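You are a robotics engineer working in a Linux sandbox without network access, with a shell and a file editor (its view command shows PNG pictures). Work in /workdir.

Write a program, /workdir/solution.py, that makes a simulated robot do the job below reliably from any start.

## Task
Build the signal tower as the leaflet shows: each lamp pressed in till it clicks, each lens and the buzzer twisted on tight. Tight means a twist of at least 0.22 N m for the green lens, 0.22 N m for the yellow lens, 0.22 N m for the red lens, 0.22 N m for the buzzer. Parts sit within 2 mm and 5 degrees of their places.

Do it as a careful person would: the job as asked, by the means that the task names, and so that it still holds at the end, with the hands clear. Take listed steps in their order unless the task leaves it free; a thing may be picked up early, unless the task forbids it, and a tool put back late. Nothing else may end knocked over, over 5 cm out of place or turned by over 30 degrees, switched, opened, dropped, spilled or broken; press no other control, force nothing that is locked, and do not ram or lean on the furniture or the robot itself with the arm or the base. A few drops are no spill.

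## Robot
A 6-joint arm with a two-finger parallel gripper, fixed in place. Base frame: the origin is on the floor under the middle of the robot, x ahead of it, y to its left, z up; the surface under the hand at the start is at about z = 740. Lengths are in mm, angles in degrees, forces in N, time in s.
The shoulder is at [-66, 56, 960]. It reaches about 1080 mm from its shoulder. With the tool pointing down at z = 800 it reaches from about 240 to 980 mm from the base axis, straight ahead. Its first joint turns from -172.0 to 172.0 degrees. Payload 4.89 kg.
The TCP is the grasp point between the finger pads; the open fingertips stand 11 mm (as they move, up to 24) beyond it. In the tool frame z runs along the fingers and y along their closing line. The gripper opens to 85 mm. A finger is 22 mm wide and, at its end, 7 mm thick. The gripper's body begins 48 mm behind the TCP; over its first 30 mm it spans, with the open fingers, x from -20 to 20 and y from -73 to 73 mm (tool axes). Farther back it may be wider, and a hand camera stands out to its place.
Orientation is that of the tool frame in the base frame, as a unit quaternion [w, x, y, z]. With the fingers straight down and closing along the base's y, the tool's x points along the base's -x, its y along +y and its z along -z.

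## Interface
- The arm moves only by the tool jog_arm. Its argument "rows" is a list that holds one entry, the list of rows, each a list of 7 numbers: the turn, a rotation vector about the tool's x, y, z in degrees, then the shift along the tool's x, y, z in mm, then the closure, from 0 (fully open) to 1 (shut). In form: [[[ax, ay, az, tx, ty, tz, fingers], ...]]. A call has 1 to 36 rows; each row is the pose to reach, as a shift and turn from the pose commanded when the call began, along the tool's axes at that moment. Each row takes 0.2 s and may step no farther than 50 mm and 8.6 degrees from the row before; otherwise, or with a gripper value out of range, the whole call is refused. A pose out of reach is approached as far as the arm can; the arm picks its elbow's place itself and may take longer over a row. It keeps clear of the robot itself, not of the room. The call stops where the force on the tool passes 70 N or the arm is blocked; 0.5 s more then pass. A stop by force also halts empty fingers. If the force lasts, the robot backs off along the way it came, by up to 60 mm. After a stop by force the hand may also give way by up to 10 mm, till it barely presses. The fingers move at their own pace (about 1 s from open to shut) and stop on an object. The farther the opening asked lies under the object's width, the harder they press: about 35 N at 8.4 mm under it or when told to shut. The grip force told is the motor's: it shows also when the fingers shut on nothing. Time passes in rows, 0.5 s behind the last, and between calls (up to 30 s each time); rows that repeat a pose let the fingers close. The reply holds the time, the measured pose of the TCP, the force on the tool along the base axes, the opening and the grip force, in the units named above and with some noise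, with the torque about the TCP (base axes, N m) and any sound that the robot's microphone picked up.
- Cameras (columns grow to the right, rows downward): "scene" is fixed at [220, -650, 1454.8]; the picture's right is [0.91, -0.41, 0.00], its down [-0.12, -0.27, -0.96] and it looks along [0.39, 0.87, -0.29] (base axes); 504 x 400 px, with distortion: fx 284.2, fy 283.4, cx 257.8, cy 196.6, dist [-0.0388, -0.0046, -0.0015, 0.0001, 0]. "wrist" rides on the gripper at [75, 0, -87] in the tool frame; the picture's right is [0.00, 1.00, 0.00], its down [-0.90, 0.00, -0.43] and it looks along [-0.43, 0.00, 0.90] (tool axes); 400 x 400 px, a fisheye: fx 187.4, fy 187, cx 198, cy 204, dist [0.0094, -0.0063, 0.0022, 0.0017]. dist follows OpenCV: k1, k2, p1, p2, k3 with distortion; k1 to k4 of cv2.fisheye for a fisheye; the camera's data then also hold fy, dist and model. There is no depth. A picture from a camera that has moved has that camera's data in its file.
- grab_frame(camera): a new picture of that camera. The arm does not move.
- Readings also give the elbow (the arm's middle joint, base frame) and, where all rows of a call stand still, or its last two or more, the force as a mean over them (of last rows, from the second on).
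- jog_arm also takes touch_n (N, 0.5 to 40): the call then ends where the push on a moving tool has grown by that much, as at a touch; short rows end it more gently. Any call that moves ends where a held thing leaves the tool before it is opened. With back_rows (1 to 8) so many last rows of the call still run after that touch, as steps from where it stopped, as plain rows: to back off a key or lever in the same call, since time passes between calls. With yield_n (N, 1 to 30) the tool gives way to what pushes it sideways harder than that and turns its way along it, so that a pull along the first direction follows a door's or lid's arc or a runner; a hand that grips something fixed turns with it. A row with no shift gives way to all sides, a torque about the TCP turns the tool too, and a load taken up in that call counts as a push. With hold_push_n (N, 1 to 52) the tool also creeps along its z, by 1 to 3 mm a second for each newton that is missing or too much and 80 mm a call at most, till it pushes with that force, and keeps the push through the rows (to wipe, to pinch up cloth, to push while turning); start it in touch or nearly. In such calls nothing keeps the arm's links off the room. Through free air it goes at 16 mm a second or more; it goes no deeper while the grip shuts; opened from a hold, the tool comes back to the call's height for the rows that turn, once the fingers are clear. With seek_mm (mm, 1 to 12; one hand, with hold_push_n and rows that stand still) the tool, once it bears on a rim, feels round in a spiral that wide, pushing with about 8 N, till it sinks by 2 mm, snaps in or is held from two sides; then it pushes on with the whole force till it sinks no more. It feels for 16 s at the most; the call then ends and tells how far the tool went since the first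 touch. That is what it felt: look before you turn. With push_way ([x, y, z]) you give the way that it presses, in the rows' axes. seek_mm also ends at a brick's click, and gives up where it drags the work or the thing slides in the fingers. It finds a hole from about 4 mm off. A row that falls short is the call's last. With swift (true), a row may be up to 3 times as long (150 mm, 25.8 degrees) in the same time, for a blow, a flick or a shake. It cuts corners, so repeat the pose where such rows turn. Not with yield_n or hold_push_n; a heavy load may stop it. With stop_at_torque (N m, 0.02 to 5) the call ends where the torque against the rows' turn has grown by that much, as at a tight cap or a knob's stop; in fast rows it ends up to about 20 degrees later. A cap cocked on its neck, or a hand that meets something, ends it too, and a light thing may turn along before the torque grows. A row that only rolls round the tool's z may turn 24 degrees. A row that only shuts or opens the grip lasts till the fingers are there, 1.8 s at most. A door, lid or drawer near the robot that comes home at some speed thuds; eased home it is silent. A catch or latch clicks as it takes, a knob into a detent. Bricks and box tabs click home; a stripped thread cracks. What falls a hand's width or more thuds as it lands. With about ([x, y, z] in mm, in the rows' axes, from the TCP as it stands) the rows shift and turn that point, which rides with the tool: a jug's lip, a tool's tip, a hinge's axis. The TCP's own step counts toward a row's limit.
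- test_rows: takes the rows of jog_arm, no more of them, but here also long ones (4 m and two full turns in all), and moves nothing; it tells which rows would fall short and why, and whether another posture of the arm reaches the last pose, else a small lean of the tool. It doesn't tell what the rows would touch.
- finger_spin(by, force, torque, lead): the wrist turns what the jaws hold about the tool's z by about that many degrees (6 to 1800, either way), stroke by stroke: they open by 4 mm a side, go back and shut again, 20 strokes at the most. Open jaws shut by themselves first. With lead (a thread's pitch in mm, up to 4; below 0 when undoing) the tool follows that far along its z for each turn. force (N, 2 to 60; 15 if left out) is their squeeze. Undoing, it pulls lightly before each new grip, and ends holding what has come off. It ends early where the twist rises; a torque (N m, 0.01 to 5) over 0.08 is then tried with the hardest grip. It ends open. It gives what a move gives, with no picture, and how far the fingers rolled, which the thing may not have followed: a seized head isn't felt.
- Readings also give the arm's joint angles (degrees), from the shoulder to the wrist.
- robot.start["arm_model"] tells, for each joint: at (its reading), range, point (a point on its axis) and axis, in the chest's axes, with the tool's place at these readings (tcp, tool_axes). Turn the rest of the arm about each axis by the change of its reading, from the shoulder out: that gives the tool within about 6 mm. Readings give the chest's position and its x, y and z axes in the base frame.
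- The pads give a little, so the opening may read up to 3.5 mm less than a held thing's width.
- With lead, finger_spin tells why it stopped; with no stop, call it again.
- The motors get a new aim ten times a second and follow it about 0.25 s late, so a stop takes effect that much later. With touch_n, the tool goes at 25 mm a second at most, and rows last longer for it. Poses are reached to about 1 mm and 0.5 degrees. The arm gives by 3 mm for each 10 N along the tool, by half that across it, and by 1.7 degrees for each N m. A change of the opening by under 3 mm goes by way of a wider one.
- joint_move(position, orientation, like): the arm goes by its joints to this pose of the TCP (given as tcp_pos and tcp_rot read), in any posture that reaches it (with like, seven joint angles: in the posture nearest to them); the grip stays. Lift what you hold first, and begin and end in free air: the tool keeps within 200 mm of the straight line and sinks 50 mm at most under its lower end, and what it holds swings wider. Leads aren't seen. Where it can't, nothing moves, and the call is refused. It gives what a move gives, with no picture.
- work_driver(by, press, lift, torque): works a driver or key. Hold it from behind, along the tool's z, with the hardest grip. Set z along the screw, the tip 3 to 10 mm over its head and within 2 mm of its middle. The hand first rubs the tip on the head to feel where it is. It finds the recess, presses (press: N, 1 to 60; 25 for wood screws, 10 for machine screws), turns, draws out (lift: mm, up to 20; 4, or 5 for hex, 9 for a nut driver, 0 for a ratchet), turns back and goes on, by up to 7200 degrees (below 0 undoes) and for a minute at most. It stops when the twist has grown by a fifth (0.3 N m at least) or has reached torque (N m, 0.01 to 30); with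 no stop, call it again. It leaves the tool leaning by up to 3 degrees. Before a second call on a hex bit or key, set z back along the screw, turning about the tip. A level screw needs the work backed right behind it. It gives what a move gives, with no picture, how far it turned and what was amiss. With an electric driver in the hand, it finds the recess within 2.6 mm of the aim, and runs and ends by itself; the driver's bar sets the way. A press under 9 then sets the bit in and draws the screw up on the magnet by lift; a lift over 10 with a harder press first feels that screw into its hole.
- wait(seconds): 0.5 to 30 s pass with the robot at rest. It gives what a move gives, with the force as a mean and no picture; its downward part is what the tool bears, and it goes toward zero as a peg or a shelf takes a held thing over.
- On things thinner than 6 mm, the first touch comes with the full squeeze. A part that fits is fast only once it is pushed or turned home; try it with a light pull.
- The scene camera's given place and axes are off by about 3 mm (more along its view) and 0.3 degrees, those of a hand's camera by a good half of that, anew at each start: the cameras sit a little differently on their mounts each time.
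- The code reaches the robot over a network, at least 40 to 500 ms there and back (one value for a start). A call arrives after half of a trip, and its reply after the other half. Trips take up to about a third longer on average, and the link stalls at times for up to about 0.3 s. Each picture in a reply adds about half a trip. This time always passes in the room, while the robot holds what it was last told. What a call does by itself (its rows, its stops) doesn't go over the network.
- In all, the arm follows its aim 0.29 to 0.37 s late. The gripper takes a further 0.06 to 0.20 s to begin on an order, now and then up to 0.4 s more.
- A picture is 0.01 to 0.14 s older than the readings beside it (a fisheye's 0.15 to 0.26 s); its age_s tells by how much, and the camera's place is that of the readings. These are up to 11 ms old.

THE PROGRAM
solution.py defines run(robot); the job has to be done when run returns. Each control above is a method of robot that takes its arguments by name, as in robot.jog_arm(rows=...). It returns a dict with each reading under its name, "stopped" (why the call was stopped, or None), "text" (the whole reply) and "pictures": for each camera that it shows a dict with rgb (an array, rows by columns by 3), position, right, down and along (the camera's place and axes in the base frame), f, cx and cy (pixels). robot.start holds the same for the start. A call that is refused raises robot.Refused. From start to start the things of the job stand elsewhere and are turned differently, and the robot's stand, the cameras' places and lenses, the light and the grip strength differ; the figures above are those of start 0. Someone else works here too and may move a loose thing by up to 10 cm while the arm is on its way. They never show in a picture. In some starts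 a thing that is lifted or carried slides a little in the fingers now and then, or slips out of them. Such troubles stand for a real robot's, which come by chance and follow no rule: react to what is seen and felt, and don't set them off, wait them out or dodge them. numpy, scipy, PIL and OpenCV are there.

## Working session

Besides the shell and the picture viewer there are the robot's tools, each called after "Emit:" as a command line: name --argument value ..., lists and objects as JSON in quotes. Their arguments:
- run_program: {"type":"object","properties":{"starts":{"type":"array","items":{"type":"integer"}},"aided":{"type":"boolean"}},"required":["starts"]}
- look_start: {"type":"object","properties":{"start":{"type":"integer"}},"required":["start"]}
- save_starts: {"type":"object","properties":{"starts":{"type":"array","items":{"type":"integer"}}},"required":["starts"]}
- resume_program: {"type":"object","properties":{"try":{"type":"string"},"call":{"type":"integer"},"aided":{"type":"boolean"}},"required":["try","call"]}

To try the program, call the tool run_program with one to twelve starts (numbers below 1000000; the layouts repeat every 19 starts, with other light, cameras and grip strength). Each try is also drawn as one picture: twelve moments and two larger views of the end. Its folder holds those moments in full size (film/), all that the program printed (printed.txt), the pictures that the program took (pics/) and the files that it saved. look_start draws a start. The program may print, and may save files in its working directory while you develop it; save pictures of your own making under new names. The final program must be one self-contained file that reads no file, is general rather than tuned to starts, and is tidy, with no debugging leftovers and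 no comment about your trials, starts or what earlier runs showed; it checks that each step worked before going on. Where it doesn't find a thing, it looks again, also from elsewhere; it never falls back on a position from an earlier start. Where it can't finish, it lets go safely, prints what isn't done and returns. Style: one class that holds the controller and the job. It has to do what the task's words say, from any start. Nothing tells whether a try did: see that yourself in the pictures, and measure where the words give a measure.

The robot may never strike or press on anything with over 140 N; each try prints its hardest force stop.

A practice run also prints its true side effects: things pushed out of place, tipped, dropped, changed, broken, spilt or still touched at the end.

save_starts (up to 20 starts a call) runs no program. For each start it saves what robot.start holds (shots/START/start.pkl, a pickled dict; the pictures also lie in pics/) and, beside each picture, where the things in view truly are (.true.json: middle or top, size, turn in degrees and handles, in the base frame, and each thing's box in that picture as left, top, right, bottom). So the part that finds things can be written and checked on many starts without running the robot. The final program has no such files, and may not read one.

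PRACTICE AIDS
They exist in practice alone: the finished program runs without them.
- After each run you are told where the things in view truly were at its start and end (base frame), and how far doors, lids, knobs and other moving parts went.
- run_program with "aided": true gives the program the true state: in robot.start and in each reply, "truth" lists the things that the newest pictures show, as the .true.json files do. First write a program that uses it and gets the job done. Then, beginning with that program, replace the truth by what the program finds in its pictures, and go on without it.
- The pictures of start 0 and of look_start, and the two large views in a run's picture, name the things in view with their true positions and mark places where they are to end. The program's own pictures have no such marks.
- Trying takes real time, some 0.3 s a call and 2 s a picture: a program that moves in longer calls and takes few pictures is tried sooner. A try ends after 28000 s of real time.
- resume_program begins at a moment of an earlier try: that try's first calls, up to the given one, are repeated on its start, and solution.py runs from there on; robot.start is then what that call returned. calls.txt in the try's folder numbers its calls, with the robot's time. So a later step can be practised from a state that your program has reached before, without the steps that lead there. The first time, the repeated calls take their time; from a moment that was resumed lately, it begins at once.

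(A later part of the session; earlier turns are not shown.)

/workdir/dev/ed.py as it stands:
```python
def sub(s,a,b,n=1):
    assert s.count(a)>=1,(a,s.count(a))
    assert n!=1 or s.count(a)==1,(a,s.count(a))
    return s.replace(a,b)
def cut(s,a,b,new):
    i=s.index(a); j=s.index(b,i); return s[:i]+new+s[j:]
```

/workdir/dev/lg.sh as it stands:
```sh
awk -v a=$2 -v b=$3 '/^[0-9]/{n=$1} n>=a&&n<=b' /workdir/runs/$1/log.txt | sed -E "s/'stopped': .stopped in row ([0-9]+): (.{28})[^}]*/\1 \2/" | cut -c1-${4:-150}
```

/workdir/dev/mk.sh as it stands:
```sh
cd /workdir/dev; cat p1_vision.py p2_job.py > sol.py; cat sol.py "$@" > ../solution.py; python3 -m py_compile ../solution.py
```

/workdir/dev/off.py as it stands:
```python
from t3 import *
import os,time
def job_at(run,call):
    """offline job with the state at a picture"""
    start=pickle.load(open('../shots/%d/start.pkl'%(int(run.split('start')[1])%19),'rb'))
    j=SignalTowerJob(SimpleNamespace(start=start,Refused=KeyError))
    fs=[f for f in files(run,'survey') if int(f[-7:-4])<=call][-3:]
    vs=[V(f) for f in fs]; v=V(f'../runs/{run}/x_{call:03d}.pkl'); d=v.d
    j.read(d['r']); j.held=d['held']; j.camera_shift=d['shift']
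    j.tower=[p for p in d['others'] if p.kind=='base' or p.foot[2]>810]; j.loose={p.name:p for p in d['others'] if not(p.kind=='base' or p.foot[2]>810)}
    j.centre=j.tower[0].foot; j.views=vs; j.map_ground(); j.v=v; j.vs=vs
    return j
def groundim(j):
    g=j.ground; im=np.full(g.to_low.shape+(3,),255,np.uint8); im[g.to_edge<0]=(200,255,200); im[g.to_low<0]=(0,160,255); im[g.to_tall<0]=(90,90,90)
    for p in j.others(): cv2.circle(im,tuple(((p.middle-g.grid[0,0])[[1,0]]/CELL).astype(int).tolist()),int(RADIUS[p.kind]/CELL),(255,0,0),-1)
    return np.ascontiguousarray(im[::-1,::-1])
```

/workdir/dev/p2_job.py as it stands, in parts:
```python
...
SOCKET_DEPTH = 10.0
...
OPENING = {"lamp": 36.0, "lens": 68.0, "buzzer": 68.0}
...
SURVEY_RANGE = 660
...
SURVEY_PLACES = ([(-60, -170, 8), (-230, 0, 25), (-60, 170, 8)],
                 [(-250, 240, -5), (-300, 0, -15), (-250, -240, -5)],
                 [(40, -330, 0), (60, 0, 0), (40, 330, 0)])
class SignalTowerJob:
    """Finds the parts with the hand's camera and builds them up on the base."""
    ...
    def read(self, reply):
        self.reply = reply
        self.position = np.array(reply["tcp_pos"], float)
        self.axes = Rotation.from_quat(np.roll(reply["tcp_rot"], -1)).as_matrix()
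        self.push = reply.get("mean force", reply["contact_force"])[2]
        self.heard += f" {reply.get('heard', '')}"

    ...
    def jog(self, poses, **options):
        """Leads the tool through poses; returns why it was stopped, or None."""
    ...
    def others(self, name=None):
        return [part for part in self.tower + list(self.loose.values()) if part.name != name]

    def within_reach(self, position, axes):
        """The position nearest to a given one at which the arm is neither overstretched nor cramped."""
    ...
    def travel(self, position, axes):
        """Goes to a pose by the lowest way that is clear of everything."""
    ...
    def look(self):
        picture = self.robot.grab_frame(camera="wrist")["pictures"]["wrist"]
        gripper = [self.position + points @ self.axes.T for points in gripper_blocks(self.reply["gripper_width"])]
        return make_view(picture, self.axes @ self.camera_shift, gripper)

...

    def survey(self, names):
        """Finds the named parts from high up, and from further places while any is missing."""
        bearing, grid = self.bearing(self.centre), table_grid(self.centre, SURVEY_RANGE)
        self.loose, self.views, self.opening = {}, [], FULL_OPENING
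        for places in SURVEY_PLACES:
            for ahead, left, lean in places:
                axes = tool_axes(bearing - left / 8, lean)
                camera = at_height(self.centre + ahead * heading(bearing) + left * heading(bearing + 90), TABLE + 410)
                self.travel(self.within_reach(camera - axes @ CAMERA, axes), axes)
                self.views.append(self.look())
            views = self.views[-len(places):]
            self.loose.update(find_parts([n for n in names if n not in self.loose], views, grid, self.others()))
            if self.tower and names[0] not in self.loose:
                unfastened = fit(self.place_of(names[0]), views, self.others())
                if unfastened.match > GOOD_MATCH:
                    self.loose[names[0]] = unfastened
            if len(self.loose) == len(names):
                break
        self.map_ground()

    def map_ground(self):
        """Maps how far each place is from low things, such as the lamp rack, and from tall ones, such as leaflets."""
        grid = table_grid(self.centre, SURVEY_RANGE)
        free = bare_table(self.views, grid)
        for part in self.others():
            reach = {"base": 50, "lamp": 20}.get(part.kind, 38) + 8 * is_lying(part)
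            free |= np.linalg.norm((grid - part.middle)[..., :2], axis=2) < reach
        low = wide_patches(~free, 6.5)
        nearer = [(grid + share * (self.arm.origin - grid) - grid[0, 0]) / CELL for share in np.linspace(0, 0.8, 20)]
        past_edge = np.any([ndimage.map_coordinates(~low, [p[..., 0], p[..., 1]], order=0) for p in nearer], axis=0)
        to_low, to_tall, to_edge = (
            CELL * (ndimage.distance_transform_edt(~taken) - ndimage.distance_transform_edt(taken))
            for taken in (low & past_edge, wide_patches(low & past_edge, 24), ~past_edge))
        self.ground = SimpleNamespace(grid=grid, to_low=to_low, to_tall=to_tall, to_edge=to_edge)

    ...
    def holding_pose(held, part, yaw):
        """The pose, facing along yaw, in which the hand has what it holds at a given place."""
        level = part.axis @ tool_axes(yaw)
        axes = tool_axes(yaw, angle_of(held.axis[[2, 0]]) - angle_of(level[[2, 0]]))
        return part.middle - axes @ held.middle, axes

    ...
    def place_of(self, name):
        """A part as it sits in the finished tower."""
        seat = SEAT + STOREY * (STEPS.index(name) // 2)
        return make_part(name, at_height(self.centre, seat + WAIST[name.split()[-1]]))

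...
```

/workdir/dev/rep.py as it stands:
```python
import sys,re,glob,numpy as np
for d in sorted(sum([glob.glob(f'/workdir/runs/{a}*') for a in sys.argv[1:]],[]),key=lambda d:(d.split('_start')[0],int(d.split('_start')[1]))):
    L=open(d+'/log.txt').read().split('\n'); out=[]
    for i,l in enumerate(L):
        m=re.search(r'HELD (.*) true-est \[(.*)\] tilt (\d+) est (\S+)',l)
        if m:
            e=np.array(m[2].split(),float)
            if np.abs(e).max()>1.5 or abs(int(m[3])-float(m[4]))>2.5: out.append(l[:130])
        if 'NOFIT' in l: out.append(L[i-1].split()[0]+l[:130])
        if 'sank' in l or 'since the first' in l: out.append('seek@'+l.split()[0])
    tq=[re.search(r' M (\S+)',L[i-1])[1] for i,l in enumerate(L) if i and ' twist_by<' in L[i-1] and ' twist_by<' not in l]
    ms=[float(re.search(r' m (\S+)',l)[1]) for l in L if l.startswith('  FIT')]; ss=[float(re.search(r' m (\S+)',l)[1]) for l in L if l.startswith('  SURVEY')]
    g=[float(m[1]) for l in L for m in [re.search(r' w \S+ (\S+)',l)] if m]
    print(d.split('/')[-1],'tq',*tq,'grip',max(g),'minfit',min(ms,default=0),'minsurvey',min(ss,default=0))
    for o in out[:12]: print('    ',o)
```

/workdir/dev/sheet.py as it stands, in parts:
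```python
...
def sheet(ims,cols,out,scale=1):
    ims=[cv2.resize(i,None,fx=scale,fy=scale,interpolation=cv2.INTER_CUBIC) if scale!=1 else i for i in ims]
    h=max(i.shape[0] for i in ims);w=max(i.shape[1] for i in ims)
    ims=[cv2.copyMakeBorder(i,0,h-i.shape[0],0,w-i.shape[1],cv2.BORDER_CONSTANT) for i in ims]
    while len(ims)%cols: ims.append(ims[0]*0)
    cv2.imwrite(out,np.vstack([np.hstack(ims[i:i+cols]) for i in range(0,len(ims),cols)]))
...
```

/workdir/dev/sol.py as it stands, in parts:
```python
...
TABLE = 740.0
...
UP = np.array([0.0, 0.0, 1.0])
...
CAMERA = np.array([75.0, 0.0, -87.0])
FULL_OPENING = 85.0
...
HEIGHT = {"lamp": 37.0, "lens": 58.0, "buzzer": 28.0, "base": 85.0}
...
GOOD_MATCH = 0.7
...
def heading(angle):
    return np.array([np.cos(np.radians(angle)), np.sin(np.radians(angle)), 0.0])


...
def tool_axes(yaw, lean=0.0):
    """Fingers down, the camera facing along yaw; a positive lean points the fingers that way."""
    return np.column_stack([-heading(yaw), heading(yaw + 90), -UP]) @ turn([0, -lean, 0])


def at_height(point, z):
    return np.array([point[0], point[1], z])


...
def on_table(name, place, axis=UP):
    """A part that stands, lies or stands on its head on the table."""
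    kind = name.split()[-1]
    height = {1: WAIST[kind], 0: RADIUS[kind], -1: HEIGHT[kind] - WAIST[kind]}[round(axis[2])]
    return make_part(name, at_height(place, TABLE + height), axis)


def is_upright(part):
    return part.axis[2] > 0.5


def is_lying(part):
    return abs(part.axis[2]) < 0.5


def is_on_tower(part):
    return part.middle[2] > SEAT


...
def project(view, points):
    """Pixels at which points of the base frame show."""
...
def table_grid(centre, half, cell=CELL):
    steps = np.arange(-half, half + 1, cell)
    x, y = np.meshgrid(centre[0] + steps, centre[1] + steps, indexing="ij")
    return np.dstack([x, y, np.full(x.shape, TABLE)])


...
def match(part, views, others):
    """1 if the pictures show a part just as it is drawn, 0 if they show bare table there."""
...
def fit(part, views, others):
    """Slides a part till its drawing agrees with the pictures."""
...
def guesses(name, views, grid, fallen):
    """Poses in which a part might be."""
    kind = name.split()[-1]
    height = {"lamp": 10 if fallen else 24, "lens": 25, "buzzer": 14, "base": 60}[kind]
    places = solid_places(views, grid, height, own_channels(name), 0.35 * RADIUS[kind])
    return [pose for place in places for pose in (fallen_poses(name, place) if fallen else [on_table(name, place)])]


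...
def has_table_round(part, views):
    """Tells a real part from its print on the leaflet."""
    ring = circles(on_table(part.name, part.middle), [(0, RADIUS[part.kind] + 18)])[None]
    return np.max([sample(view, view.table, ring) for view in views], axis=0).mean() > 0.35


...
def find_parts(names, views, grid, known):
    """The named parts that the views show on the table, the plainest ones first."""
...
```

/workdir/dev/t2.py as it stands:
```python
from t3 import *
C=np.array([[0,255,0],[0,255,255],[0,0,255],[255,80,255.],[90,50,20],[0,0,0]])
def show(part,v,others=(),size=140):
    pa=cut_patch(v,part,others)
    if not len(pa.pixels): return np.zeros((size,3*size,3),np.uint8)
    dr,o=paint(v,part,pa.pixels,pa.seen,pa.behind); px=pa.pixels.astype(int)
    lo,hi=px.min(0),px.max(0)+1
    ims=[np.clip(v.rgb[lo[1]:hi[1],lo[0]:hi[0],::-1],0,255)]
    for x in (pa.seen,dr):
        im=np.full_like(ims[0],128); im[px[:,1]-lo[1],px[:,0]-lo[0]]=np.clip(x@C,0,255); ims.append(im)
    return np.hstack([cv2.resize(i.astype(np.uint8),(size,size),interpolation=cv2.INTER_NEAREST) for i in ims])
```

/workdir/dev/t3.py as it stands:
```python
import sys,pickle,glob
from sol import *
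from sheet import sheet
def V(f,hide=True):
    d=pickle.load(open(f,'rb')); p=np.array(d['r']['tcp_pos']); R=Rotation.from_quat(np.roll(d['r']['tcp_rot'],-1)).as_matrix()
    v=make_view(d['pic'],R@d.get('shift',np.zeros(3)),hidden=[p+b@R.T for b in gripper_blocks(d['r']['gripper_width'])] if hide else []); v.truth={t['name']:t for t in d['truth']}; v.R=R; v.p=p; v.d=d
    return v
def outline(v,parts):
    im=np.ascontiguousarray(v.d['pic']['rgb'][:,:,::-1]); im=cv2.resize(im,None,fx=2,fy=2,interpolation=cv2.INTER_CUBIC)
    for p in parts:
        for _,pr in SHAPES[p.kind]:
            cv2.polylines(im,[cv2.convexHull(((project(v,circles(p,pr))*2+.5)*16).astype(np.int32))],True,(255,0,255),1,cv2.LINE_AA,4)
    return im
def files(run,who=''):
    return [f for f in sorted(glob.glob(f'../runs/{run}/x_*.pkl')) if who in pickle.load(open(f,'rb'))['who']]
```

```bash
cd /workdir/dev; python3 rep.py 020; sh lg.sh 020_start13 0 45 130 | grep -v PIC
```

```text
020_start10 tq 0.48 0.53 0.49 0.48 grip 22.4 minfit 0.83 minsurvey 0.84
     28 PIC lower_onto<mount HELD green lamp true-est [-1.8 -0.3  0.5] tilt 0 est 0.5
     seek@32
     86  NOFIT yellow lens [522.4 456.3 765. ] [0.97 0.25 0.  ] d 2.7 m 0.00 [ 65.3 -59.9  -4. ] 0
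020_start11 tq 0.7 0.51 0.37 0.48 grip 42.4 minfit 0.86 minsurvey 0.85
     27 PIC set_down<fetch HELD buzzer true-est [-0.2 -0.1  3.9] tilt 1 est 0.4
     41 PIC lower_onto<mount HELD green lamp true-est [-0.8  0.2  2.6] tilt 0 est 0.1
     52  NOFIT green lens [529.9 567.2 765. ] [0.74 0.68 0.  ] d 2.3 m 0.00 [ 18.1 -85.7  -4. ] 0
     seek@116
     seek@134
     seek@207
020_start12 tq 0.5 0.54 0.49 0.36 grip 33.5 minfit 0.88 minsurvey 0.89
     63 PIC lower_onto<mount HELD green lens true-est [0.1 0.1 7.9] tilt 1 est 0.2
     64 PIC check_hold<lower_onto HELD green lens true-est [0.1 0.1 7.9] tilt 1 est 0.2
     68 PIC set_down<back_off HELD green lens true-est [ 0.4 -0.1 -3.8] tilt 1 est 0.1
020_start13 tq 0.59 0.79 0.53 0.45 grip 31.3 minfit 0.83 minsurvey 0.82
     64 PIC lower_onto<mount HELD green lamp true-est [-1.7 -0.1 -0.7] tilt 0 est 0.2
     127 PIC lower_onto<mount HELD yellow lens true-est [-1.6  0.   0.4] tilt 0 est 0.4
     128 PIC check_hold<lower_onto HELD yellow lens true-est [-1.6  0.   0.4] tilt 0 est 0.4
     215 PIC lower_onto<mount HELD buzzer true-est [-1.7 -0.1  0.3] tilt 0 est 0.2
020_start14 tq 0.44 0.35 0.48 0.45 grip 28.7 minfit 0.79 minsurvey 0.84
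     46 PIC lower_onto<mount HELD green lens true-est [-0.5  0.2  9.7] tilt 1 est 0.2
     47 PIC check_hold<lower_onto HELD green lens true-est [-0.5  0.2  9.7] tilt 1 est 0.2
     51 PIC set_down<back_off HELD green lens true-est [ 0.  -0.5 -2.3] tilt 1 est 0.2
     seek@119
020_start16 tq 0.47 0.52 0.52 0.36 grip 34.7 minfit 0.85 minsurvey 0.84
     180  NOFIT buzzer [447.7 520.8 754. ]  d 7.3 m 0.02 [ 91.7 -39.2   0. ] 0
020_start17 tq 0.37 0.53 0.48 0.41 grip 31.3 minfit 0.8 minsurvey 0.87
     seek@37
     142 PIC lower_onto<mount HELD red lamp true-est [-1.7  0.3 -0.1] tilt 0 est 0.2
     seek@146
     163 PIC lower_onto<mount HELD red lens true-est [-1.7 -0.   0. ] tilt 0 est 0.3
     164 PIC check_hold<lower_onto HELD red lens true-est [-1.7 -0.   0. ] tilt 0 est 0.3
     seek@171
020_start18 tq 0.45 0.52 0.44 0.49 grip 41.3 minfit 0.8 minsurvey 0.85
     103 PIC lower_onto<mount HELD yellow lens true-est [ 1.1 -0.   3.9] tilt 0 est 0.2
     104 PIC check_hold<lower_onto HELD yellow lens true-est [ 1.1 -0.   3.9] tilt 0 est 0.2
     seek@108
0 t0 __init__ [73.9, 562.6, 1065.2] y-0.0 l0.0 F [0.0, -0.7, 0.9] M -0.02 w 85.2 0.2 
1 t2 take_posture<face [62.2, 520.4, 1167.5] y74.6 l12.1 F [0.4, 0.6, -0.1] M 0.0 w 85.2 0.1 
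2 t4 take_posture<face [282.1, 470.7, 1167.1] y49.7 l11.8 F [-0.9, 0.8, -0.3] M 0.02 w 85.2 0.2 
3 t6 take_posture<face [459.4, 333.7, 1167.8] y25.0 l11.9 F [0.6, -0.3, 0.6] M -0.01 w 85.2 0.1 
5 t11 travel<survey [662.5, 332.8, 1073.9] y61.7 l8.2 F [0.2, -0.0, 0.0] M 0.0 w 85.2 0.0 
7 t14 travel<survey [461.8, 344.5, 1102.8] y40.8 l25.3 F [-0.3, -0.1, 0.1] M 0.01 w 85.2 0.0 
9 t18 travel<survey [482.8, 543.5, 1074.1] y19.1 l7.7 F [0.2, 0.2, -0.0] M -0.06 w 85.2 0.1 
11 t29 travel<survey [276.7, 458.2, 1055.8] y10.6 l4.7 F [-0.1, -0.5, -0.3] M -0.01 w 85.2 0.0 
13 t34 travel<survey [366.3, 263.5, 1046.6] y40.5 l15.2 F [0.1, -0.2, -0.0] M -0.02 w 85.2 0.0 
15 t38 travel<survey [546.7, 143.2, 1056.4] y70.9 l5.2 F [0.2, -0.4, 0.2] M 0.0 w 85.2 0.1 
17 t42 travel<survey [812.7, 274.8, 1063.3] y81.6 l0.2 F [0.1, 0.2, 0.1] M 0.01 w 85.2 0.0 
19 t46 travel<survey [658.5, 513.3, 1062.7] y40.7 l0.3 F [-0.2, 0.2, -0.1] M -0.04 w 85.2 0.0 
21 t50 travel<survey [447.6, 700.7, 1063.5] y-0.6 l0.4 F [-0.4, 0.1, -0.1] M 0.03 w 85.2 0.1 
  SURVEY green lens [575. 267. 766.] [0. 0. 1.] m 0.87 [-1.5 -2.2  0. ] 0
  SURVEY yellow lamp [461. 527. 764.] [0. 0. 1.] m 0.85 [-2.5 -1.1  0.5] 0
  SURVEY yellow lens [682. 366. 766.] [0. 0. 1.] m 0.87 [-1.3 -2.2  0. ] 0
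  SURVEY red lamp [710. 603. 764.] [0. 0. 1.] m 0.94 [-1.5 -0.9  0.5] 0
  SURVEY red lens [557. 553. 766.] [0. 0. 1.] m 0.90 [-1.9 -1.6  0. ] 0
  SURVEY buzzer [611. 462. 754.] [0. 0. 1.] m 0.94 [-2.4 -2.6  0. ] 0
  SURVEY base [675. 532. 800.] [0. 0. 1.] m 0.95
23 t56 travel<measure_base [684.3, 456.9, 880.1] y-84.3 l0.3 F [0.1, 0.0, -0.0] M -0.03 w 85.2 0.0 
  FIT base [676.7 534.9 800. ]  d 3.3 m 0.99
25 t60 travel<measure_base [746.9, 510.5, 877.2] y-18.8 l0.2 F [-0.1, -0.0, -0.3] M 0.0 w 85.2 0.0 
  FIT base [676.3 534.1 800. ]  d 0.9 m 0.99
27 t65 travel<measure_base [674.9, 609.0, 879.2] y90.8 l0.2 F [-0.1, 0.2, -0.1] M -0.03 w 85.2 0.0 
  FIT base [677.1 533.9 800. ]  d 0.9 m 1.00
29 t69 travel<measure_base [611.1, 571.0, 877.9] y150.6 l0.3 F [0.1, -0.4, -0.0] M 0.0 w 85.2 0.0 
  FIT base [677.4 534.3 800. ]  d 0.5 m 1.00
  BASE [676.89 534.33 740.  ] [-0.51  0.23  0.  ]
31 t71 set_fingers<back_off [611.1, 571.0, 877.9] y150.6 l0.3 F [0.1, 0.2, -0.3] M 0.01 w 85.2 0.0 
32 t73 back_off [611.0, 571.0, 922.7] y150.6 l0.3 F [-0.2, 0.0, -0.0] M 0.02 w 85.2 0.1 
33 t77 travel<survey [785.4, 442.6, 1074.3] y62.5 l7.9 F [0.1, -0.0, 0.2] M 0.01 w 85.2 0.1 
35 t81 travel<survey [581.2, 453.3, 1102.4] y40.6 l25.1 F [-0.3, -0.3, 0.1] M -0.06 w 85.2 0.2 
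37 t84 travel<survey [600.7, 652.6, 1073.9] y19.9 l8.0 F [-0.2, 0.2, 0.2] M 0.01 w 85.2 0.0 
  SURVEY green lamp [679. 817. 764.] [0. 0. 1.] m 0.86 [-1.4  0.9  0.5] 0
  SURVEY green lens [574. 267. 766.] [0. 0. 1.] m 0.85 [-2.2 -2.1  0. ] 0
  SURVEY yellow lamp [461. 527. 764.] [0. 0. 1.] m 0.82 [-3.  -0.6  0.5] 0
  SURVEY yellow lens [683. 367. 766.] [0. 0. 1.] m 0.89 [-0.2 -1.1  0. ] 0
  SURVEY red lamp [711. 603. 764.] [0. 0. 1.] m 0.95 [-1.4 -0.5  0.5] 0
  SURVEY red lens [557. 554. 766.] [0. 0. 1.] m 0.89 [-1.8 -1.3  0. ] 0
  SURVEY buzzer [611. 464. 754.] [0. 0. 1.] m 0.94 [-1.9 -1.5  0. ] 0
39 t96 travel<look_down_on [669.3, 803.6, 891.0] y52.9 l30.0 F [0.1, 0.5, 0.1] M 0.01 w 36.0 0.1 
  FIT green lamp [679.2 816.4 764.5]  d 0.0 m 0.91 [-0.8  0.4  0.5] 0
41 t98 travel<pick [674.5, 811.1, 841.2] y52.9 l35.1 F [-0.2, -0.0, -0.0] M 0.03 w 36.0 0.2 
  FIT green lamp [679.5 816.5 764.5]  d 0.4 m 0.89 [-0.5  0.5  0.5] 0
43 t102 pick<fetch [673.9, 810.1, 778.3] y52.9 l35.1 F [-0.0, -0.0, -0.2] M -0.01 w 36.0 0.0 
44 t103 settle<pick [674.5, 811.0, 779.6] y52.9 l35.1 F [0.3, 0.3, -0.1] M -0.01 w 36.0 0.0 
  FIT green lamp [679.8 817.  764.5]  d 0.8 m 0.93 [-0.2  1.   0.5] 0
```

```bash
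cd /workdir/dev && python3 - <<'E'
from t2 import *
fs=files('020_start13','survey')[:12]
vs=[V(f) for f in fs]
p=on_table('green lamp',[680,816])
ims=[]
for v in vs:
    im=cv2.resize(outline(v,[p]),None,fx=.45,fy=.45,interpolation=cv2.INTER_AREA); s=show(p,v,size=60); im[:60,:180]=s; ims.append(im)
    print(project(v,p.middle).round(), round(match(p,[v],[]),2))
grid=table_grid(np.array([600,480,740]),660)
for i in range(0,12,3):
    g=guesses('green lamp',vs[i:i+3],grid,False); print([(x.middle[:2].round().tolist(),has_table_round(x,vs[i:i+3])) for x in g], fit(p,vs[i:i+3],[]).match)
sheet(ims[:9],3,'../view/a.png')
E
```

```text
[257. 266.] 0.35
[255. 222.] 0.79
[263. 236.] 0.17
[278. 307.] 0.0
[257. 359.] 0.0
[221. 342.] 0.0
[254. 303.] 0.0
[278. 239.] 0.0
[242. 246.] 0.85
[284. 235.] 0.0
[265. 194.] 0.75
[249. 191.] 0.84
[] 0.7738358
[([555.0, 261.0], np.True_)] 0.0
[([591.0, 282.0], np.True_)] 0.8602497
[([576.0, 291.0], np.True_), ([678.0, 816.0], np.True_)] 0.8633374
```

View /workdir/view/a.png

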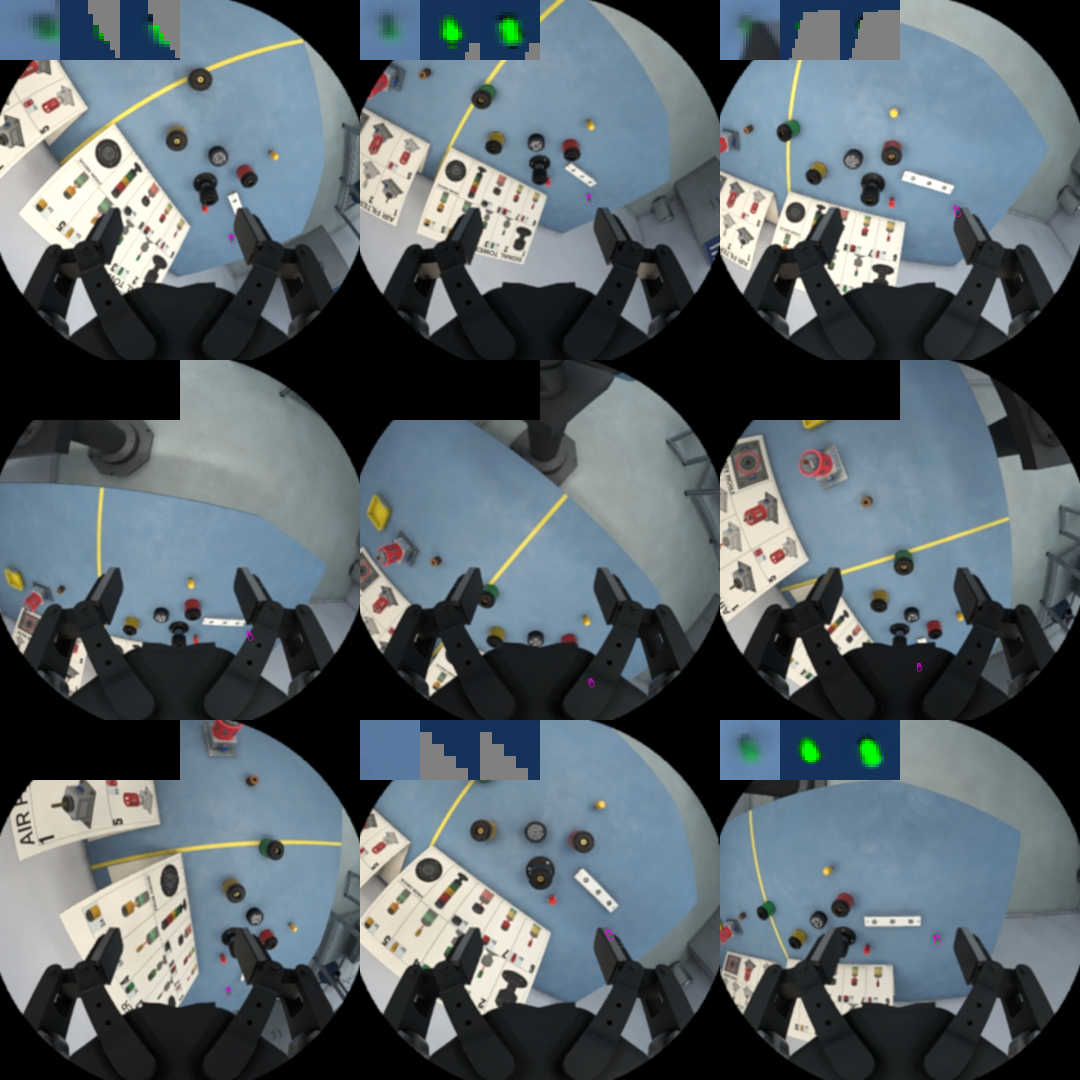

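```bash
cd /workdir/dev && sh lg.sh 020_start14 66 84 200 | grep -v PIC; sh lg.sh 019_start7 81 84 200;  sh lg.sh 019_start7 147 150 200; grep -n "left the tool" ../runs/0*/log.txt | cut -c1-260
```

```text
66 t154 pick<take [595.6, -274.6, 784.2] y-27.0 l0.3 F [0.0, -0.0, -0.2] M -0.03 w 67.9 0.1 
67 t156 settle<pick [596.0, -273.7, 783.9] y-27.0 l0.3 F [0.3, -0.0, -0.0] M -0.01 w 67.9 0.1 
  FIT green lens [ 595.2 -272.9  766. ]  d 0.9 m 0.93 [-0.8 -0.9  0. ] 0
69 t158 set_fingers<pick [595.9, -273.7, 784.2] y-27.0 l0.1 F [-0.2, 0.1, 0.2] M 0.02 w 49.7 27.6 
70 t160 pick<take [597.1, -273.2, 831.6] y-27.0 l0.5 F [-0.1, 0.1, 0.1] M -0.01 w 0.3 21.8 {6 the held thing left the tool}
71 t162 set_fingers<back_off [597.1, -273.3, 831.6] y-27.0 l0.5 F [-0.2, -0.0, 0.2] M -0.01 w 14.8 0.0 
72 t165 back_off [597.0, -272.9, 876.3] y-27.0 l0.5 F [-0.1, 0.2, 0.2] M 0.03 w 14.8 0.1 
73 t170 travel<survey [674.9, -448.5, 1074.5] y-4.6 l7.9 F [0.2, 0.1, 0.1] M 0.0 w 85.3 0.1 
75 t174 travel<survey [602.6, -260.3, 1103.7] y-25.5 l24.9 F [-0.3, 0.4, -0.2] M 0.01 w 85.3 0.0 
77 t178 travel<survey [794.6, -198.9, 1074.5] y-46.5 l8.2 F [0.2, -0.1, 0.1] M 0.03 w 85.3 0.1 
  SURVEY green lens [ 596. -282.  766.] [0. 0. 1.] m 0.90 [ 0.4 -1.2  0. ] 0
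  SURVEY yellow lamp [ 778. -244.  764.] [0. 0. 1.] m 0.85 [-0.9  0.2  0.5] 0
  SURVEY yellow lens [ 877. -176.  766.] [0. 0. 1.] m 0.89 [-1.3 -1.   0. ] 0
  SURVEY red lamp [ 584. -135.  764.] [0. 0. 1.] m 0.94 [-0.9 -1.2  0.5] 0
  SURVEY red lens [ 815. -330.  766.] [0. 0. 1.] m 0.91 [-1.  -0.3  0. ] 0
  SURVEY buzzer [ 660. -408.  754.] [0. 0. 1.] m 0.90 [-0.8 -0.8  0. ] 0
79 t189 travel<look_down_on [634.9, -345.2, 843.1] y-57.9 l0.1 F [0.4, -0.0, -0.2] M -0.02 w 68.6 0.0 
  FIT green lens [ 596.2 -282.3  766. ]  d 0.0 m 0.97 [ 0.2 -1.3  0. ] 0
81 t193 travel<pick [596.5, -281.9, 832.4] y-28.2 l0.2 F [-0.1, 0.1, 0.0] M 0.06 w 68.6 0.1 
  FIT green lens [ 595.3 -281.8  766. ]  d 1.0 m 0.94 [-0.7 -0.8  0. ] 0
83 t196 pick<take [595.8, -282.1, 783.0] y-27.4 l0.2 F [0.1, -0.1, -0.2] M 0.0 w 68.6 0.1 
  FIT green lens [ 595.1 -281.7  766. ]  d 1.2 m 0.93 [-0.9 -0.7  0. ] 0
81 PIC pick<take 
  FIT green lens [497.3 419.3 766. ]  d 1.8 m 0.97 [0.3 1.3 0. ] 0
82 t192 set_fingers<pick [496.0, 418.2, 784.1] y43.9 l0.4 F [0.1, -0.1, 0.0] M 0.0 w 50.1 21.1 
83 t195 travel<lower_onto [655.5, 386.9, 913.4] y50.8 l0.3 F [0.5, 0.7, -0.7] M -0.02 w 0.0 16.1 {14 the held thing left the tool}
84 t197 set_fingers<back_off [654.2, 387.7, 914.0] y50.9 l0.3 F [-0.0, 0.1, -0.0] M -0.04 w 14.7 0.0 
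147 PIC pick<take 
  FIT green lens [642.4 253.5 766. ]  d 1.7 m 0.97 [1.4 0.5 0. ] 0
148 t356 set_fingers<pick [640.8, 253.1, 784.1] y23.5 l0.2 F [0.1, -0.2, 0.2] M 0.03 w 50.1 21.5 
149 t359 travel<lower_onto [660.9, 325.3, 907.9] y38.5 l0.2 F [-0.1, 0.3, -1.1] M 0.0 w 0.0 16.6 {12 the held thing left the tool}
150 t361 set_fingers<back_off [661.2, 323.4, 908.3] y38.5 l0.4 F [0.1, 0.0, 0.0] M 0.0 w 14.9 0.0 
../runs/017_start7/log.txt:182:145 t250 travel<twist_on [672.7, 387.3, 1021.4] y51.9 l1.7 F [-8.8, 7.8, 13.8] M 0.05 w 14.5 16.1 {'stopped': 'stopped in row 23: the held thing left the tool; the commanded pose is now the measured one'}
../runs/017_start7/log.txt:208:166 t293 back_off [430.8, 260.7, 854.3] y35.2 l35.0 F [-0.3, -0.0, -0.0] M -0.03 w 0.0 16.6 {'stopped': 'stopped in row 8: the held thing left the tool; the commanded pose is now the measured one'}
../runs/017_start7/log.txt:234:187 t336 back_off [429.8, 261.2, 905.2] y35.5 l34.9 F [-0.1, -0.1, 0.3] M -0.02 w 0.0 16.5 {'stopped': 'stopped in row 7: the held thing left the tool; the commanded pose is now the measured one', 'heard': 'thud'}
../runs/019_start7/log.txt:118:83 t195 travel<lower_onto [655.5, 386.9, 913.4] y50.8 l0.3 F [0.5, 0.7, -0.7] M -0.02 w 0.0 16.1 {'stopped': 'stopped in row 14: the held thing left the tool; the commanded pose is now the measured one'}
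../runs/019_start7/log.txt:212:149 t359 travel<lower_onto [660.9, 325.3, 907.9] y38.5 l0.2 F [-0.1, 0.3, -1.1] M 0.0 w 0.0 16.6 {'stopped': 'stopped in row 12: the held thing left the tool; the commanded pose is now the measured one', 'heard': 'thud'}
../runs/020_start14/log.txt:101:70 t160 pick<take [597.1, -273.2, 831.6] y-27.0 l0.5 F [-0.1, 0.1, 0.1] M -0.01 w 0.3 21.8 {'stopped': 'stopped in row 6: the held thing left the tool; the commanded pose is now the measured one'}
```

```bash
cd /workdir/dev && python3 - <<'E'
from ed import *
s=open('p2_job.py').read()
s=cut(s,'    def survey(self','    def map_ground','''    def view_rounds(self):
        """Yields views of the table from high up, round by round, and at last each of those views alone."""
        bearing = self.bearing(self.centre)
        self.views, self.opening = [], FULL_OPENING
        for places in SURVEY_PLACES:
            for ahead, left, lean in places:
                axes = tool_axes(bearing - left / 8, lean)
                camera = at_height(self.centre + ahead * heading(bearing) + left * heading(bearing + 90), TABLE + 410)
                self.travel(self.within_reach(camera - axes @ CAMERA, axes), axes)
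                self.views.append(self.look())
            yield self.views[-len(places):]
        yield from ([view] for view in self.views)

    def survey(self, names):
        """Finds the named parts, looking from further places while any is missing."""
        self.loose, grid = {}, table_grid(self.centre, SURVEY_RANGE)
        for views in self.view_rounds():
            self.loose.update(find_parts([n for n in names if n not in self.loose], views, grid, self.others()))
            if self.tower and names[0] not in self.loose:
                unfastened = fit(self.place_of(names[0]), views, self.others())
                if unfastened.match > GOOD_MATCH:
                    self.loose[names[0]] = unfastened
            if len(self.loose) == len(names):
                break
        self.map_ground()

''')
open('p2_job.py','w').write(s)
E
cat > e11.py <<'E'

class DropJob(DevJob):
    dropped=()
    def lower_onto(s,place):
        if place.name not in s.dropped:
            s.dropped+=(place.name,)
            rng=np.random.default_rng(int(abs(s.position[0])*10))
            home,axes=s.holding_pose(s.held,place,s.bearing(s.centre)+20)
            goal=home+((HEIGHT["lamp"] if place.kind=="lens" else SOCKET_DEPTH)+22)*UP
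            got=[]; jog=s.jog
            s.jog=lambda poses,**k:got.extend(poses)
            try: SignalTowerJob.travel(s,goal,axes)
            except RuntimeError: pass
            del s.jog
            n=int(rng.integers(2,len(got)-3))
            s.jog(got[:n]); s.held=None; s.opening=OPENING[place.kind]; s.jog(got[n:n+2])
            print('drop',place.name,s.n,'dist %.0f h %.0f'%(np.linalg.norm((s.position-home)[:2]),s.position[2]-TABLE))
            raise RuntimeError('dropped')
        super().lower_onto(place)
    def survey(s,names):
        super().survey(names)
        odd=[f"{p.name} {'lying' if is_lying(p) else 'tower' if is_on_tower(p) else 'head'}" for p in s.loose.values() if not is_upright(p) or is_on_tower(p)]
        if odd: print('  ',*odd)
DevJob=DropJob
E
sh mk.sh p3_dev.py e11.py
```

```text
(no output)
```

Emit:
run_program --starts '[17,18,10,4]' --aided true

```text
start 17: the program ran to its end; ended at 328 s after 106 calls; force stops 0; side effects: none; picture: runs/021_start17/film.png
truly, at the start (base frame, mm): green lamp middle [631.0, -319.0, 758.0], turned 148.0 degrees; green lens middle [663.0, -246.0, 769.0], turned -171.0 degrees; yellow lamp middle [569.0, -206.0, 758.0], turned -139.0 degrees; yellow lens middle [474.0, -17.0, 769.0], turned -37.0 degrees; red lamp middle [602.0, 100.0, 758.0], turned 49.0 degrees; red lens middle [445.0, 111.0, 769.0], turned -33.0 degrees; buzzer middle [548.0, -291.0, 754.0], turned 177.0 degrees; signal tower leaflet middle [838.0, -199.0, 873.0], turned -91.0 degrees
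truly, at the end (base frame, mm): green lamp middle [717.0, -368.0, 749.0], turned 61.0 degrees; green lens middle [663.0, -246.0, 769.0], turned -171.0 degrees; yellow lamp middle [569.0, -206.0, 758.0], turned -139.0 degrees; yellow lens middle [474.0, -17.0, 769.0], turned -37.0 degrees; buzzer middle [548.0, -291.0, 754.0], turned 177.0 degrees; dirty element middle [558.0, -555.0, 754.0], turned 90.0 degrees; signal tower leaflet middle [838.0, -199.0, 873.0], turned -91.0 degrees; air filter leaflet middle [887.0, -675.0, 873.0], turned -90.0 degrees
drop green lamp 35 dist 187 h 120
Setback: dropped.
  @ 35
   green lamp lying
Setback: there is no way to grasp the green lamp.
  @ 45
   green lamp lying
Setback: there is no way to grasp the green lamp.
  @ 55
   green lamp lying
Setback: there is no way to grasp the green lamp.
  @ 65
   green lamp lying
Setback: there is no way to grasp the green lamp.
  @ 75
   green lamp lying
Setback: there is no way to grasp the green lamp.
  @ 85
   green lamp lying
Setback: there is no way to grasp the green lamp.
  @ 95
   green lamp lying
Setback: there is no way to grasp the green lamp.
Not done: green lamp, green lens, yellow lamp, yellow lens, red lamp, red lens, buzzer
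cpu 58

start 18: the program ran to its end; ended at 612 s after 255 calls; force stops 0; side effects: none; picture: runs/021_start18/film.png
truly, at the start (base frame, mm): green lamp middle [635.0, 331.0, 758.0], turned 115.0 degrees; green lens middle [523.0, 315.0, 769.0], turned -172.0 degrees; yellow lamp middle [511.0, 534.0, 758.0], turned -7.0 degrees; yellow lens middle [461.0, 612.0, 769.0], turned 63.0 degrees; red lens middle [580.0, 206.0, 769.0], turned -12.0 degrees; buzzer middle [665.0, 548.0, 754.0], turned 143.0 degrees
truly, at the end (base frame, mm): green lens middle [628.0, 435.0, 844.0], turned 37.0 degrees; yellow lamp middle [503.0, 630.0, 749.0], turned 23.0 degrees; yellow lens middle [461.0, 612.0, 769.0], turned 63.0 degrees; red lamp middle [667.0, 666.0, 758.0], turned -45.0 degrees; red lens middle [580.0, 206.0, 769.0], turned -12.0 degrees; buzzer middle [489.0, 432.0, 754.0], turned 146.0 degrees; signal tower leaflet middle [837.0, 514.0, 873.0], turned -87.0 degrees
drop green lamp 44 dist 1 h 149
Setback: dropped.
  @ 44
   green lamp lying
drop green lens 107 dist 80 h 169
Setback: dropped.
  @ 107
   green lens head
drop yellow lamp 184 dist 72 h 188
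Setback: dropped.
  @ 184
   yellow lamp lying
Setback: there is no way to grasp the yellow lamp.
  @ 194
   yellow lamp lying
Setback: there is no way to grasp the yellow lamp.
  @ 204
   yellow lamp lying
Setback: there is no way to grasp the yellow lamp.
  @ 214
   yellow lamp lying
Setback: there is no way to grasp the yellow lamp.
  @ 224
   yellow lamp lying
Setback: there is no way to grasp the yellow lamp.
  @ 234
   yellow lamp lying
Setback: there is no way to grasp the yellow lamp.
  @ 244
   yellow lamp lying
Setback: there is no way to grasp the yellow lamp.
Not done: yellow lamp, yellow lens, red lamp, red lens, buzzer
cpu 75

start 10: the program ran to its end; ended at 771 s after 386 calls; force stops 1, the hardest at 70 N; side effects: none; picture: runs/021_start10/film.png
truly, at the start (base frame, mm): green lamp middle [687.0, 325.0, 758.0], turned 69.0 degrees; green lens middle [535.0, 341.0, 769.0], turned -100.0 degrees; yellow lamp middle [634.0, 543.0, 758.0], turned 59.0 degrees; yellow lens middle [518.0, 452.0, 769.0], turned -110.0 degrees; red lamp middle [735.0, 337.0, 758.0], turned -165.0 degrees; red lens middle [710.0, 187.0, 769.0], turned 26.0 degrees; buzzer middle [467.0, 208.0, 754.0], turned 44.0 degrees
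truly, at the end (base frame, mm): green lens middle [628.0, 385.0, 844.0], turned -52.0 degrees; yellow lens middle [628.0, 385.0, 892.0], turned 23.0 degrees; red lamp middle [697.0, 347.0, 749.0], turned -73.0 degrees; red lens middle [710.0, 187.0, 769.0], turned 26.0 degrees; buzzer middle [467.0, 208.0, 754.0], turned 44.0 degrees; signal tower leaflet middle [887.0, 385.0, 873.0], turned -90.0 degrees; dirty element middle [558.0, -55.0, 754.0], turned 90.0 degrees
drop green lamp 29 dist 42 h 144
Setback: dropped.
  @ 29
   green lamp lying
drop green lens 97 dist 26 h 174
Setback: dropped.
  @ 97
   green lens lying
drop yellow lamp 182 dist 78 h 188
Setback: dropped.
  @ 182
   yellow lamp lying
drop yellow lens 248 dist 102 h 205
Setback: dropped.
  @ 248
   yellow lens lying
Setback: the hand was stopped on its way (stopped in row 6: the force on the tool passed its limit at 70 N (the readings are from after the stop); the commanded pose is now the measured one).
  @ 316
drop red lamp 348 dist 70 h 229
Setback: dropped.
  @ 348
   red lamp lying
Setback: there is no clear way for the hand.
  @ 370
Setback: there is no clear way for the hand.
  @ 372
Setback: there is no clear way for the hand.
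  @ 374
Setback: there is no clear way for the hand.
  @ 376
Setback: there is no clear way for the hand.
  @ 378
Setback: there is no clear way for the hand.
Not done: red lamp, red lens, buzzer
cpu 47

start 4: the program ran to its end; ended at 1122 s after 536 calls; force stops 0; side effects: none; picture: runs/021_start4/film.png
truly, at the start (base frame, mm): green lamp middle [517.0, 474.0, 758.0], turned -34.0 degrees; green lens middle [634.0, 270.0, 769.0], turned -3.0 degrees; yellow lamp middle [708.0, 562.0, 758.0], turned 69.0 degrees; yellow lens middle [372.0, 665.0, 769.0], turned -172.0 degrees; red lamp middle [653.0, 735.0, 758.0], turned 70.0 degrees; red lens middle [592.0, 419.0, 769.0], turned 9.0 degrees; buzzer middle [658.0, 642.0, 754.0], turned 156.0 degrees
truly, at the end (base frame, mm): green lens middle [628.0, 535.0, 844.0], turned -7.0 degrees; yellow lens middle [628.0, 535.0, 892.0], turned 159.0 degrees; red lens middle [628.0, 535.0, 941.0], turned -9.0 degrees; buzzer middle [628.0, 535.0, 974.0], turned 169.0 degrees; signal tower leaflet middle [857.0, 483.0, 873.0], turned -88.0 degrees
drop green lamp 67 dist 2 h 148
Setback: dropped.
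  @ 67
   green lamp lying
Setback: the green lens isn't where it should be.
  @ 112
drop green lens 134 dist 308 h 121
Setback: dropped.
  @ 134
drop yellow lamp 182 dist 22 h 195
Setback: dropped.
  @ 182
   yellow lamp lying
Setback: there is no way to grasp the yellow lamp.
  @ 204
   yellow lamp lying
Setback: the yellow lamp isn't where it should be.
  @ 220
   yellow lamp lying
drop yellow lens 302 dist 1 h 225
Setback: dropped.
  @ 302
   yellow lens tower
drop red lamp 353 dist 166 h 218
Setback: dropped.
  @ 353
   red lamp lying
drop red lens 409 dist 122 h 205
Setback: dropped.
  @ 409
drop buzzer 466 dist 138 h 270
Setback: dropped.
  @ 466
   buzzer head
The signal tower is built.
cpu 77
```

```bash
cd /workdir/dev && sh lg.sh 021_start10 304 320 170 | grep -v PIC; echo; sh lg.sh 021_start10 355 386 150 | grep -v PIC
```

```text
304 t601 twist_by<twist_on [626.1, 384.8, 907.6] y12.4 l0.2 F [1.0, -1.4, 7.4] M 0.21 w 49.9 21.4 
305 t602 twist_by<twist_on [626.1, 384.8, 907.6] y11.7 l0.2 F [1.0, -2.3, 7.6] M 0.18 w 49.9 21.3 
306 t603 twist_by<twist_on [626.2, 384.8, 907.6] y11.1 l0.3 F [-0.7, -0.8, 5.7] M 0.2 w 49.9 21.7 
307 t604 twist_by<twist_on [626.1, 384.9, 907.6] y10.4 l0.4 F [1.2, -1.5, 5.8] M 0.18 w 49.9 21.1 
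308 t606 twist_by<twist_on [626.1, 384.8, 907.6] y10.2 l0.3 F [3.1, 0.7, 5.2] M 0.17 w 49.9 21.2 
309 t607 twist_by<twist_on [626.1, 384.8, 907.5] y9.5 l0.3 F [3.2, 0.8, 4.9] M 0.17 w 49.9 21.4 
310 t608 twist_by<twist_on [626.1, 384.8, 907.5] y8.9 l0.3 F [3.3, 1.3, 5.0] M 0.26 w 49.9 21.4 
311 t609 twist_by<twist_on [625.9, 384.8, 907.5] y8.5 l0.2 F [3.5, 0.6, 5.5] M 0.45 w 49.9 21.6 
312 t611 set_fingers<let_go [625.9, 384.8, 907.5] y8.6 l0.2 F [0.1, -0.1, -0.0] M -0.03 w 68.0 0.1 
313 t613 let_go<mount [626.3, 384.4, 949.1] y7.9 l0.5 F [0.1, -0.3, 0.1] M 0.0 w 68.0 0.0 
  FIT yellow lens [626.4 384.6 889. ]  d 0.7 m 0.91 [-1.6 -0.4  0. ] 0
315 t616 travel<look_down_on [663.2, 390.3, 931.7] y21.6 l0.8 F [-2.8, 0.1, 5.2] M 0.01 w 38.0 1.2 {6 the force on the tool passed
316 t617 set_fingers<back_off [663.7, 390.2, 929.0] y21.7 l0.8 F [0.0, 0.2, 0.2] M 0.0 w 38.5 0.1 {'stops so far': '1, the hardest at 70 N'}
317 t619 back_off [663.7, 391.3, 974.9] y21.7 l0.8 F [-0.1, -0.0, 0.2] M -0.02 w 38.5 0.1 {'stops so far': '1, the hardest at 70 N'}
318 t623 travel<view_rounds [720.8, 278.2, 1073.4] y54.9 l8.1 F [-0.0, -0.0, 0.3] M 0.0 w 84.8 0.0 {'stops so far': '1, the hardest at 70 N'}
320 t627 travel<view_rounds [522.6, 315.0, 1102.5] y34.2 l25.4 F [-0.1, -0.1, -0.1] M 0.04 w 84.8 0.1 {'stops so far': '1, the hardest at 70 N'}

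356 t700 travel<view_rounds [351.1, 447.9, 1056.4] y4.1 l5.3 F [-0.4, -0.3, -0.5] M 0.02 w 85.2 0.1 {'stops so far': '1, the hardest at 70 N'}
358 t704 travel<view_rounds [419.7, 244.8, 1046.0] y34.0 l15.1 F [0.1, -0.4, -0.0] M -0.01 w 85.2 0.1 {'stops so far': '1, the hardest at 70 N'}
360 t708 travel<view_rounds [584.9, 105.1, 1057.3] y64.1 l5.0 F [0.1, -0.2, -0.0] M -0.04 w 85.2 0.1 {'stops so far': '1, the hardest at 70 N'}
  SURVEY red lens [709. 186. 766.] [0. 0. 1.] m 0.91 [-0.6 -0.6  0. ] 0
  SURVEY buzzer [466. 208. 754.] [0. 0. 1.] m 0.94 [-1.2 -0.2  0. ] 0
  SURVEY red lamp [700. 343. 749.] [-0.69 -0.72  0.  ] m 0.88 [-2.  -2.9  0. ] 90
362 t715 travel<look_down_on [766.0, 379.2, 828.2] y28.4 l0.1 F [0.3, 0.5, 0.1] M -0.01 w 36.2 0.1 {'stops so far': '1, the hardest at 70 N'}
  FIT red lamp [700.1 345.4 749. ] [-0.74 -0.67  0.  ] d 0.0 m 0.97 [-1.4 -0.6  0. ] 90
364 t719 travel<pick [705.3, 350.5, 839.7] y41.9 l34.9 F [-0.4, -0.2, 0.2] M -0.02 w 36.2 0.0 {'stops so far': '1, the hardest at 70 N'}
  FIT red lamp [699.6 344.5 749. ] [-0.74 -0.67  0.  ] d 1.1 m 0.98 [-1.9 -1.5  0. ] 90
366 t723 pick<fetch [705.3, 350.6, 767.9] y41.9 l34.9 F [-0.4, 0.0, 0.0] M 0.04 w 36.2 0.1 {'stops so far': '1, the hardest at 70 N'}
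  FIT red lamp [699.7 345.3 749. ] [-0.75 -0.66  0.  ] d 0.4 m 0.95 [-1.8 -0.8  0. ] 90
368 t725 set_fingers<pick [705.3, 350.7, 768.0] y41.9 l34.9 F [0.1, -0.2, 0.2] M 0.02 w 18.1 21.7 {'stops so far': '1, the hardest at 70 N'}
369 t727 pick<fetch [706.2, 350.5, 840.2] y42.8 l35.0 F [-0.2, -0.3, 0.2] M -0.01 w 18.1 21.6 {'stops so far': '1, the hardest at 70 N'}
  SETDOWN red lamp
370 t729 back_off [706.0, 349.7, 851.8] y42.8 l35.0 F [0.0, 0.3, -0.0] M -0.01 w 18.1 22.1 {'stops so far': '1, the hardest at 70 N'}
371 t731 back_off [705.1, 349.6, 897.5] y42.8 l35.0 F [-0.2, -0.3, -0.1] M 0.0 w 18.1 21.8 {'stops so far': '1, the hardest at 70 N'}
  SETDOWN red lamp
372 t734 back_off [705.5, 350.1, 908.5] y42.8 l35.0 F [0.1, -0.1, -0.2] M 0.0 w 18.1 22.4 {'stops so far': '1, the hardest at 70 N'}
373 t736 back_off [705.0, 350.6, 953.8] y42.8 l35.0 F [-0.3, 0.2, 0.6] M 0.01 w 18.1 21.6 {'stops so far': '1, the hardest at 70 N'}
  SETDOWN red lamp
374 t738 back_off [704.9, 350.6, 965.1] y42.8 l34.8 F [-0.1, 0.0, -0.1] M 0.0 w 18.1 21.5 {'stops so far': '1, the hardest at 70 N'}
375 t739 back_off [704.6, 350.4, 967.1] y42.8 l34.8 F [1.0, -0.6, 0.2] M 0.04 w 18.1 21.3 {'out of reach, approached as far as the arm can': 'row 1 (r
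  SETDOWN red lamp
376 t742 back_off [702.6, 348.9, 977.6] y42.4 l34.6 F [0.0, -0.1, -0.2] M 0.01 w 18.1 21.5 {'stops so far': '1, the hardest at 70 N'}
377 t742 back_off [702.6, 348.9, 977.6] y42.4 l34.6 F [0.1, -0.1, 0.1] M -0.01 w 18.1 22.0 {'out of reach, approached as far as the arm can': 'row 1 (
  SETDOWN red lamp
378 t745 back_off [700.7, 348.2, 987.2] y42.6 l34.2 F [0.2, -0.1, 0.0] M 0.01 w 18.1 21.8 {'out of reach, approached as far as the arm can': 'row 6 (r
379 t746 back_off [698.3, 348.2, 997.8] y42.7 l33.8 F [0.6, 0.0, 0.3] M 0.02 w 18.1 21.8 {'out of reach, approached as far as the arm can': 'row 2 (ro
  SETDOWN red lamp
380 t748 back_off<finish [697.4, 346.8, 1005.1] y42.6 l33.5 F [0.4, 0.6, -0.8] M 0.01 w 18.1 22.0 {'out of reach, approached as far as the arm can': '
381 t748 back_off<finish [696.5, 346.0, 1010.1] y42.7 l33.3 F [0.0, 0.1, -0.3] M 0.0 w 18.1 20.9 {'out of reach, approached as far as the arm can': 'r
  SETDOWN red lamp
382 t757 finish [695.1, 347.1, 903.6] y42.7 l33.3 F [0.3, 0.0, -0.5] M 0.01 w 18.1 22.2 {'stops so far': '1, the hardest at 70 N'}
383 t764 finish [697.1, 344.5, 796.1] y42.7 l33.3 F [-0.4, 0.6, -0.2] M 0.01 w 18.1 22.0 {'stops so far': '1, the hardest at 70 N'}
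384 t767 finish [696.8, 346.3, 768.5] y42.7 l33.3 F [-0.3, -0.3, 0.8] M 0.0 w 18.1 21.2 {12 the force on the tool change
385 t769 set_fingers<let_go [696.8, 346.4, 768.5] y42.7 l33.3 F [-0.1, -0.0, 0.2] M 0.0 w 35.4 0.1 {'stops so far': '1, the hardest at 70 N'}
386 t771 let_go<finish [696.0, 345.9, 813.2] y42.7 l33.3 F [-0.2, 0.1, 0.0] M -0.03 w 35.4 0.0 {'stops so far': '1, the hardest at 70 N'}
```

```bash
cd /workdir/dev && python3 - <<'E'
from off import *
ims=[]
for run,c in (('021_start17',44),('021_start18',193),('021_start4',203),('021_start10',357)):
    j=job_at(run,c); j.views.append(j.v); j.map_ground()
    ims.append(cv2.resize(outline(j.v,j.others()),(500,500),interpolation=cv2.INTER_AREA)[40:400,60:440])
    ims.append(cv2.resize(groundim(j)[100:340,100:340],(360,360),interpolation=cv2.INTER_NEAREST))
sheet(ims,4,'../view/a.png')
E
```

```text
(no output)
```

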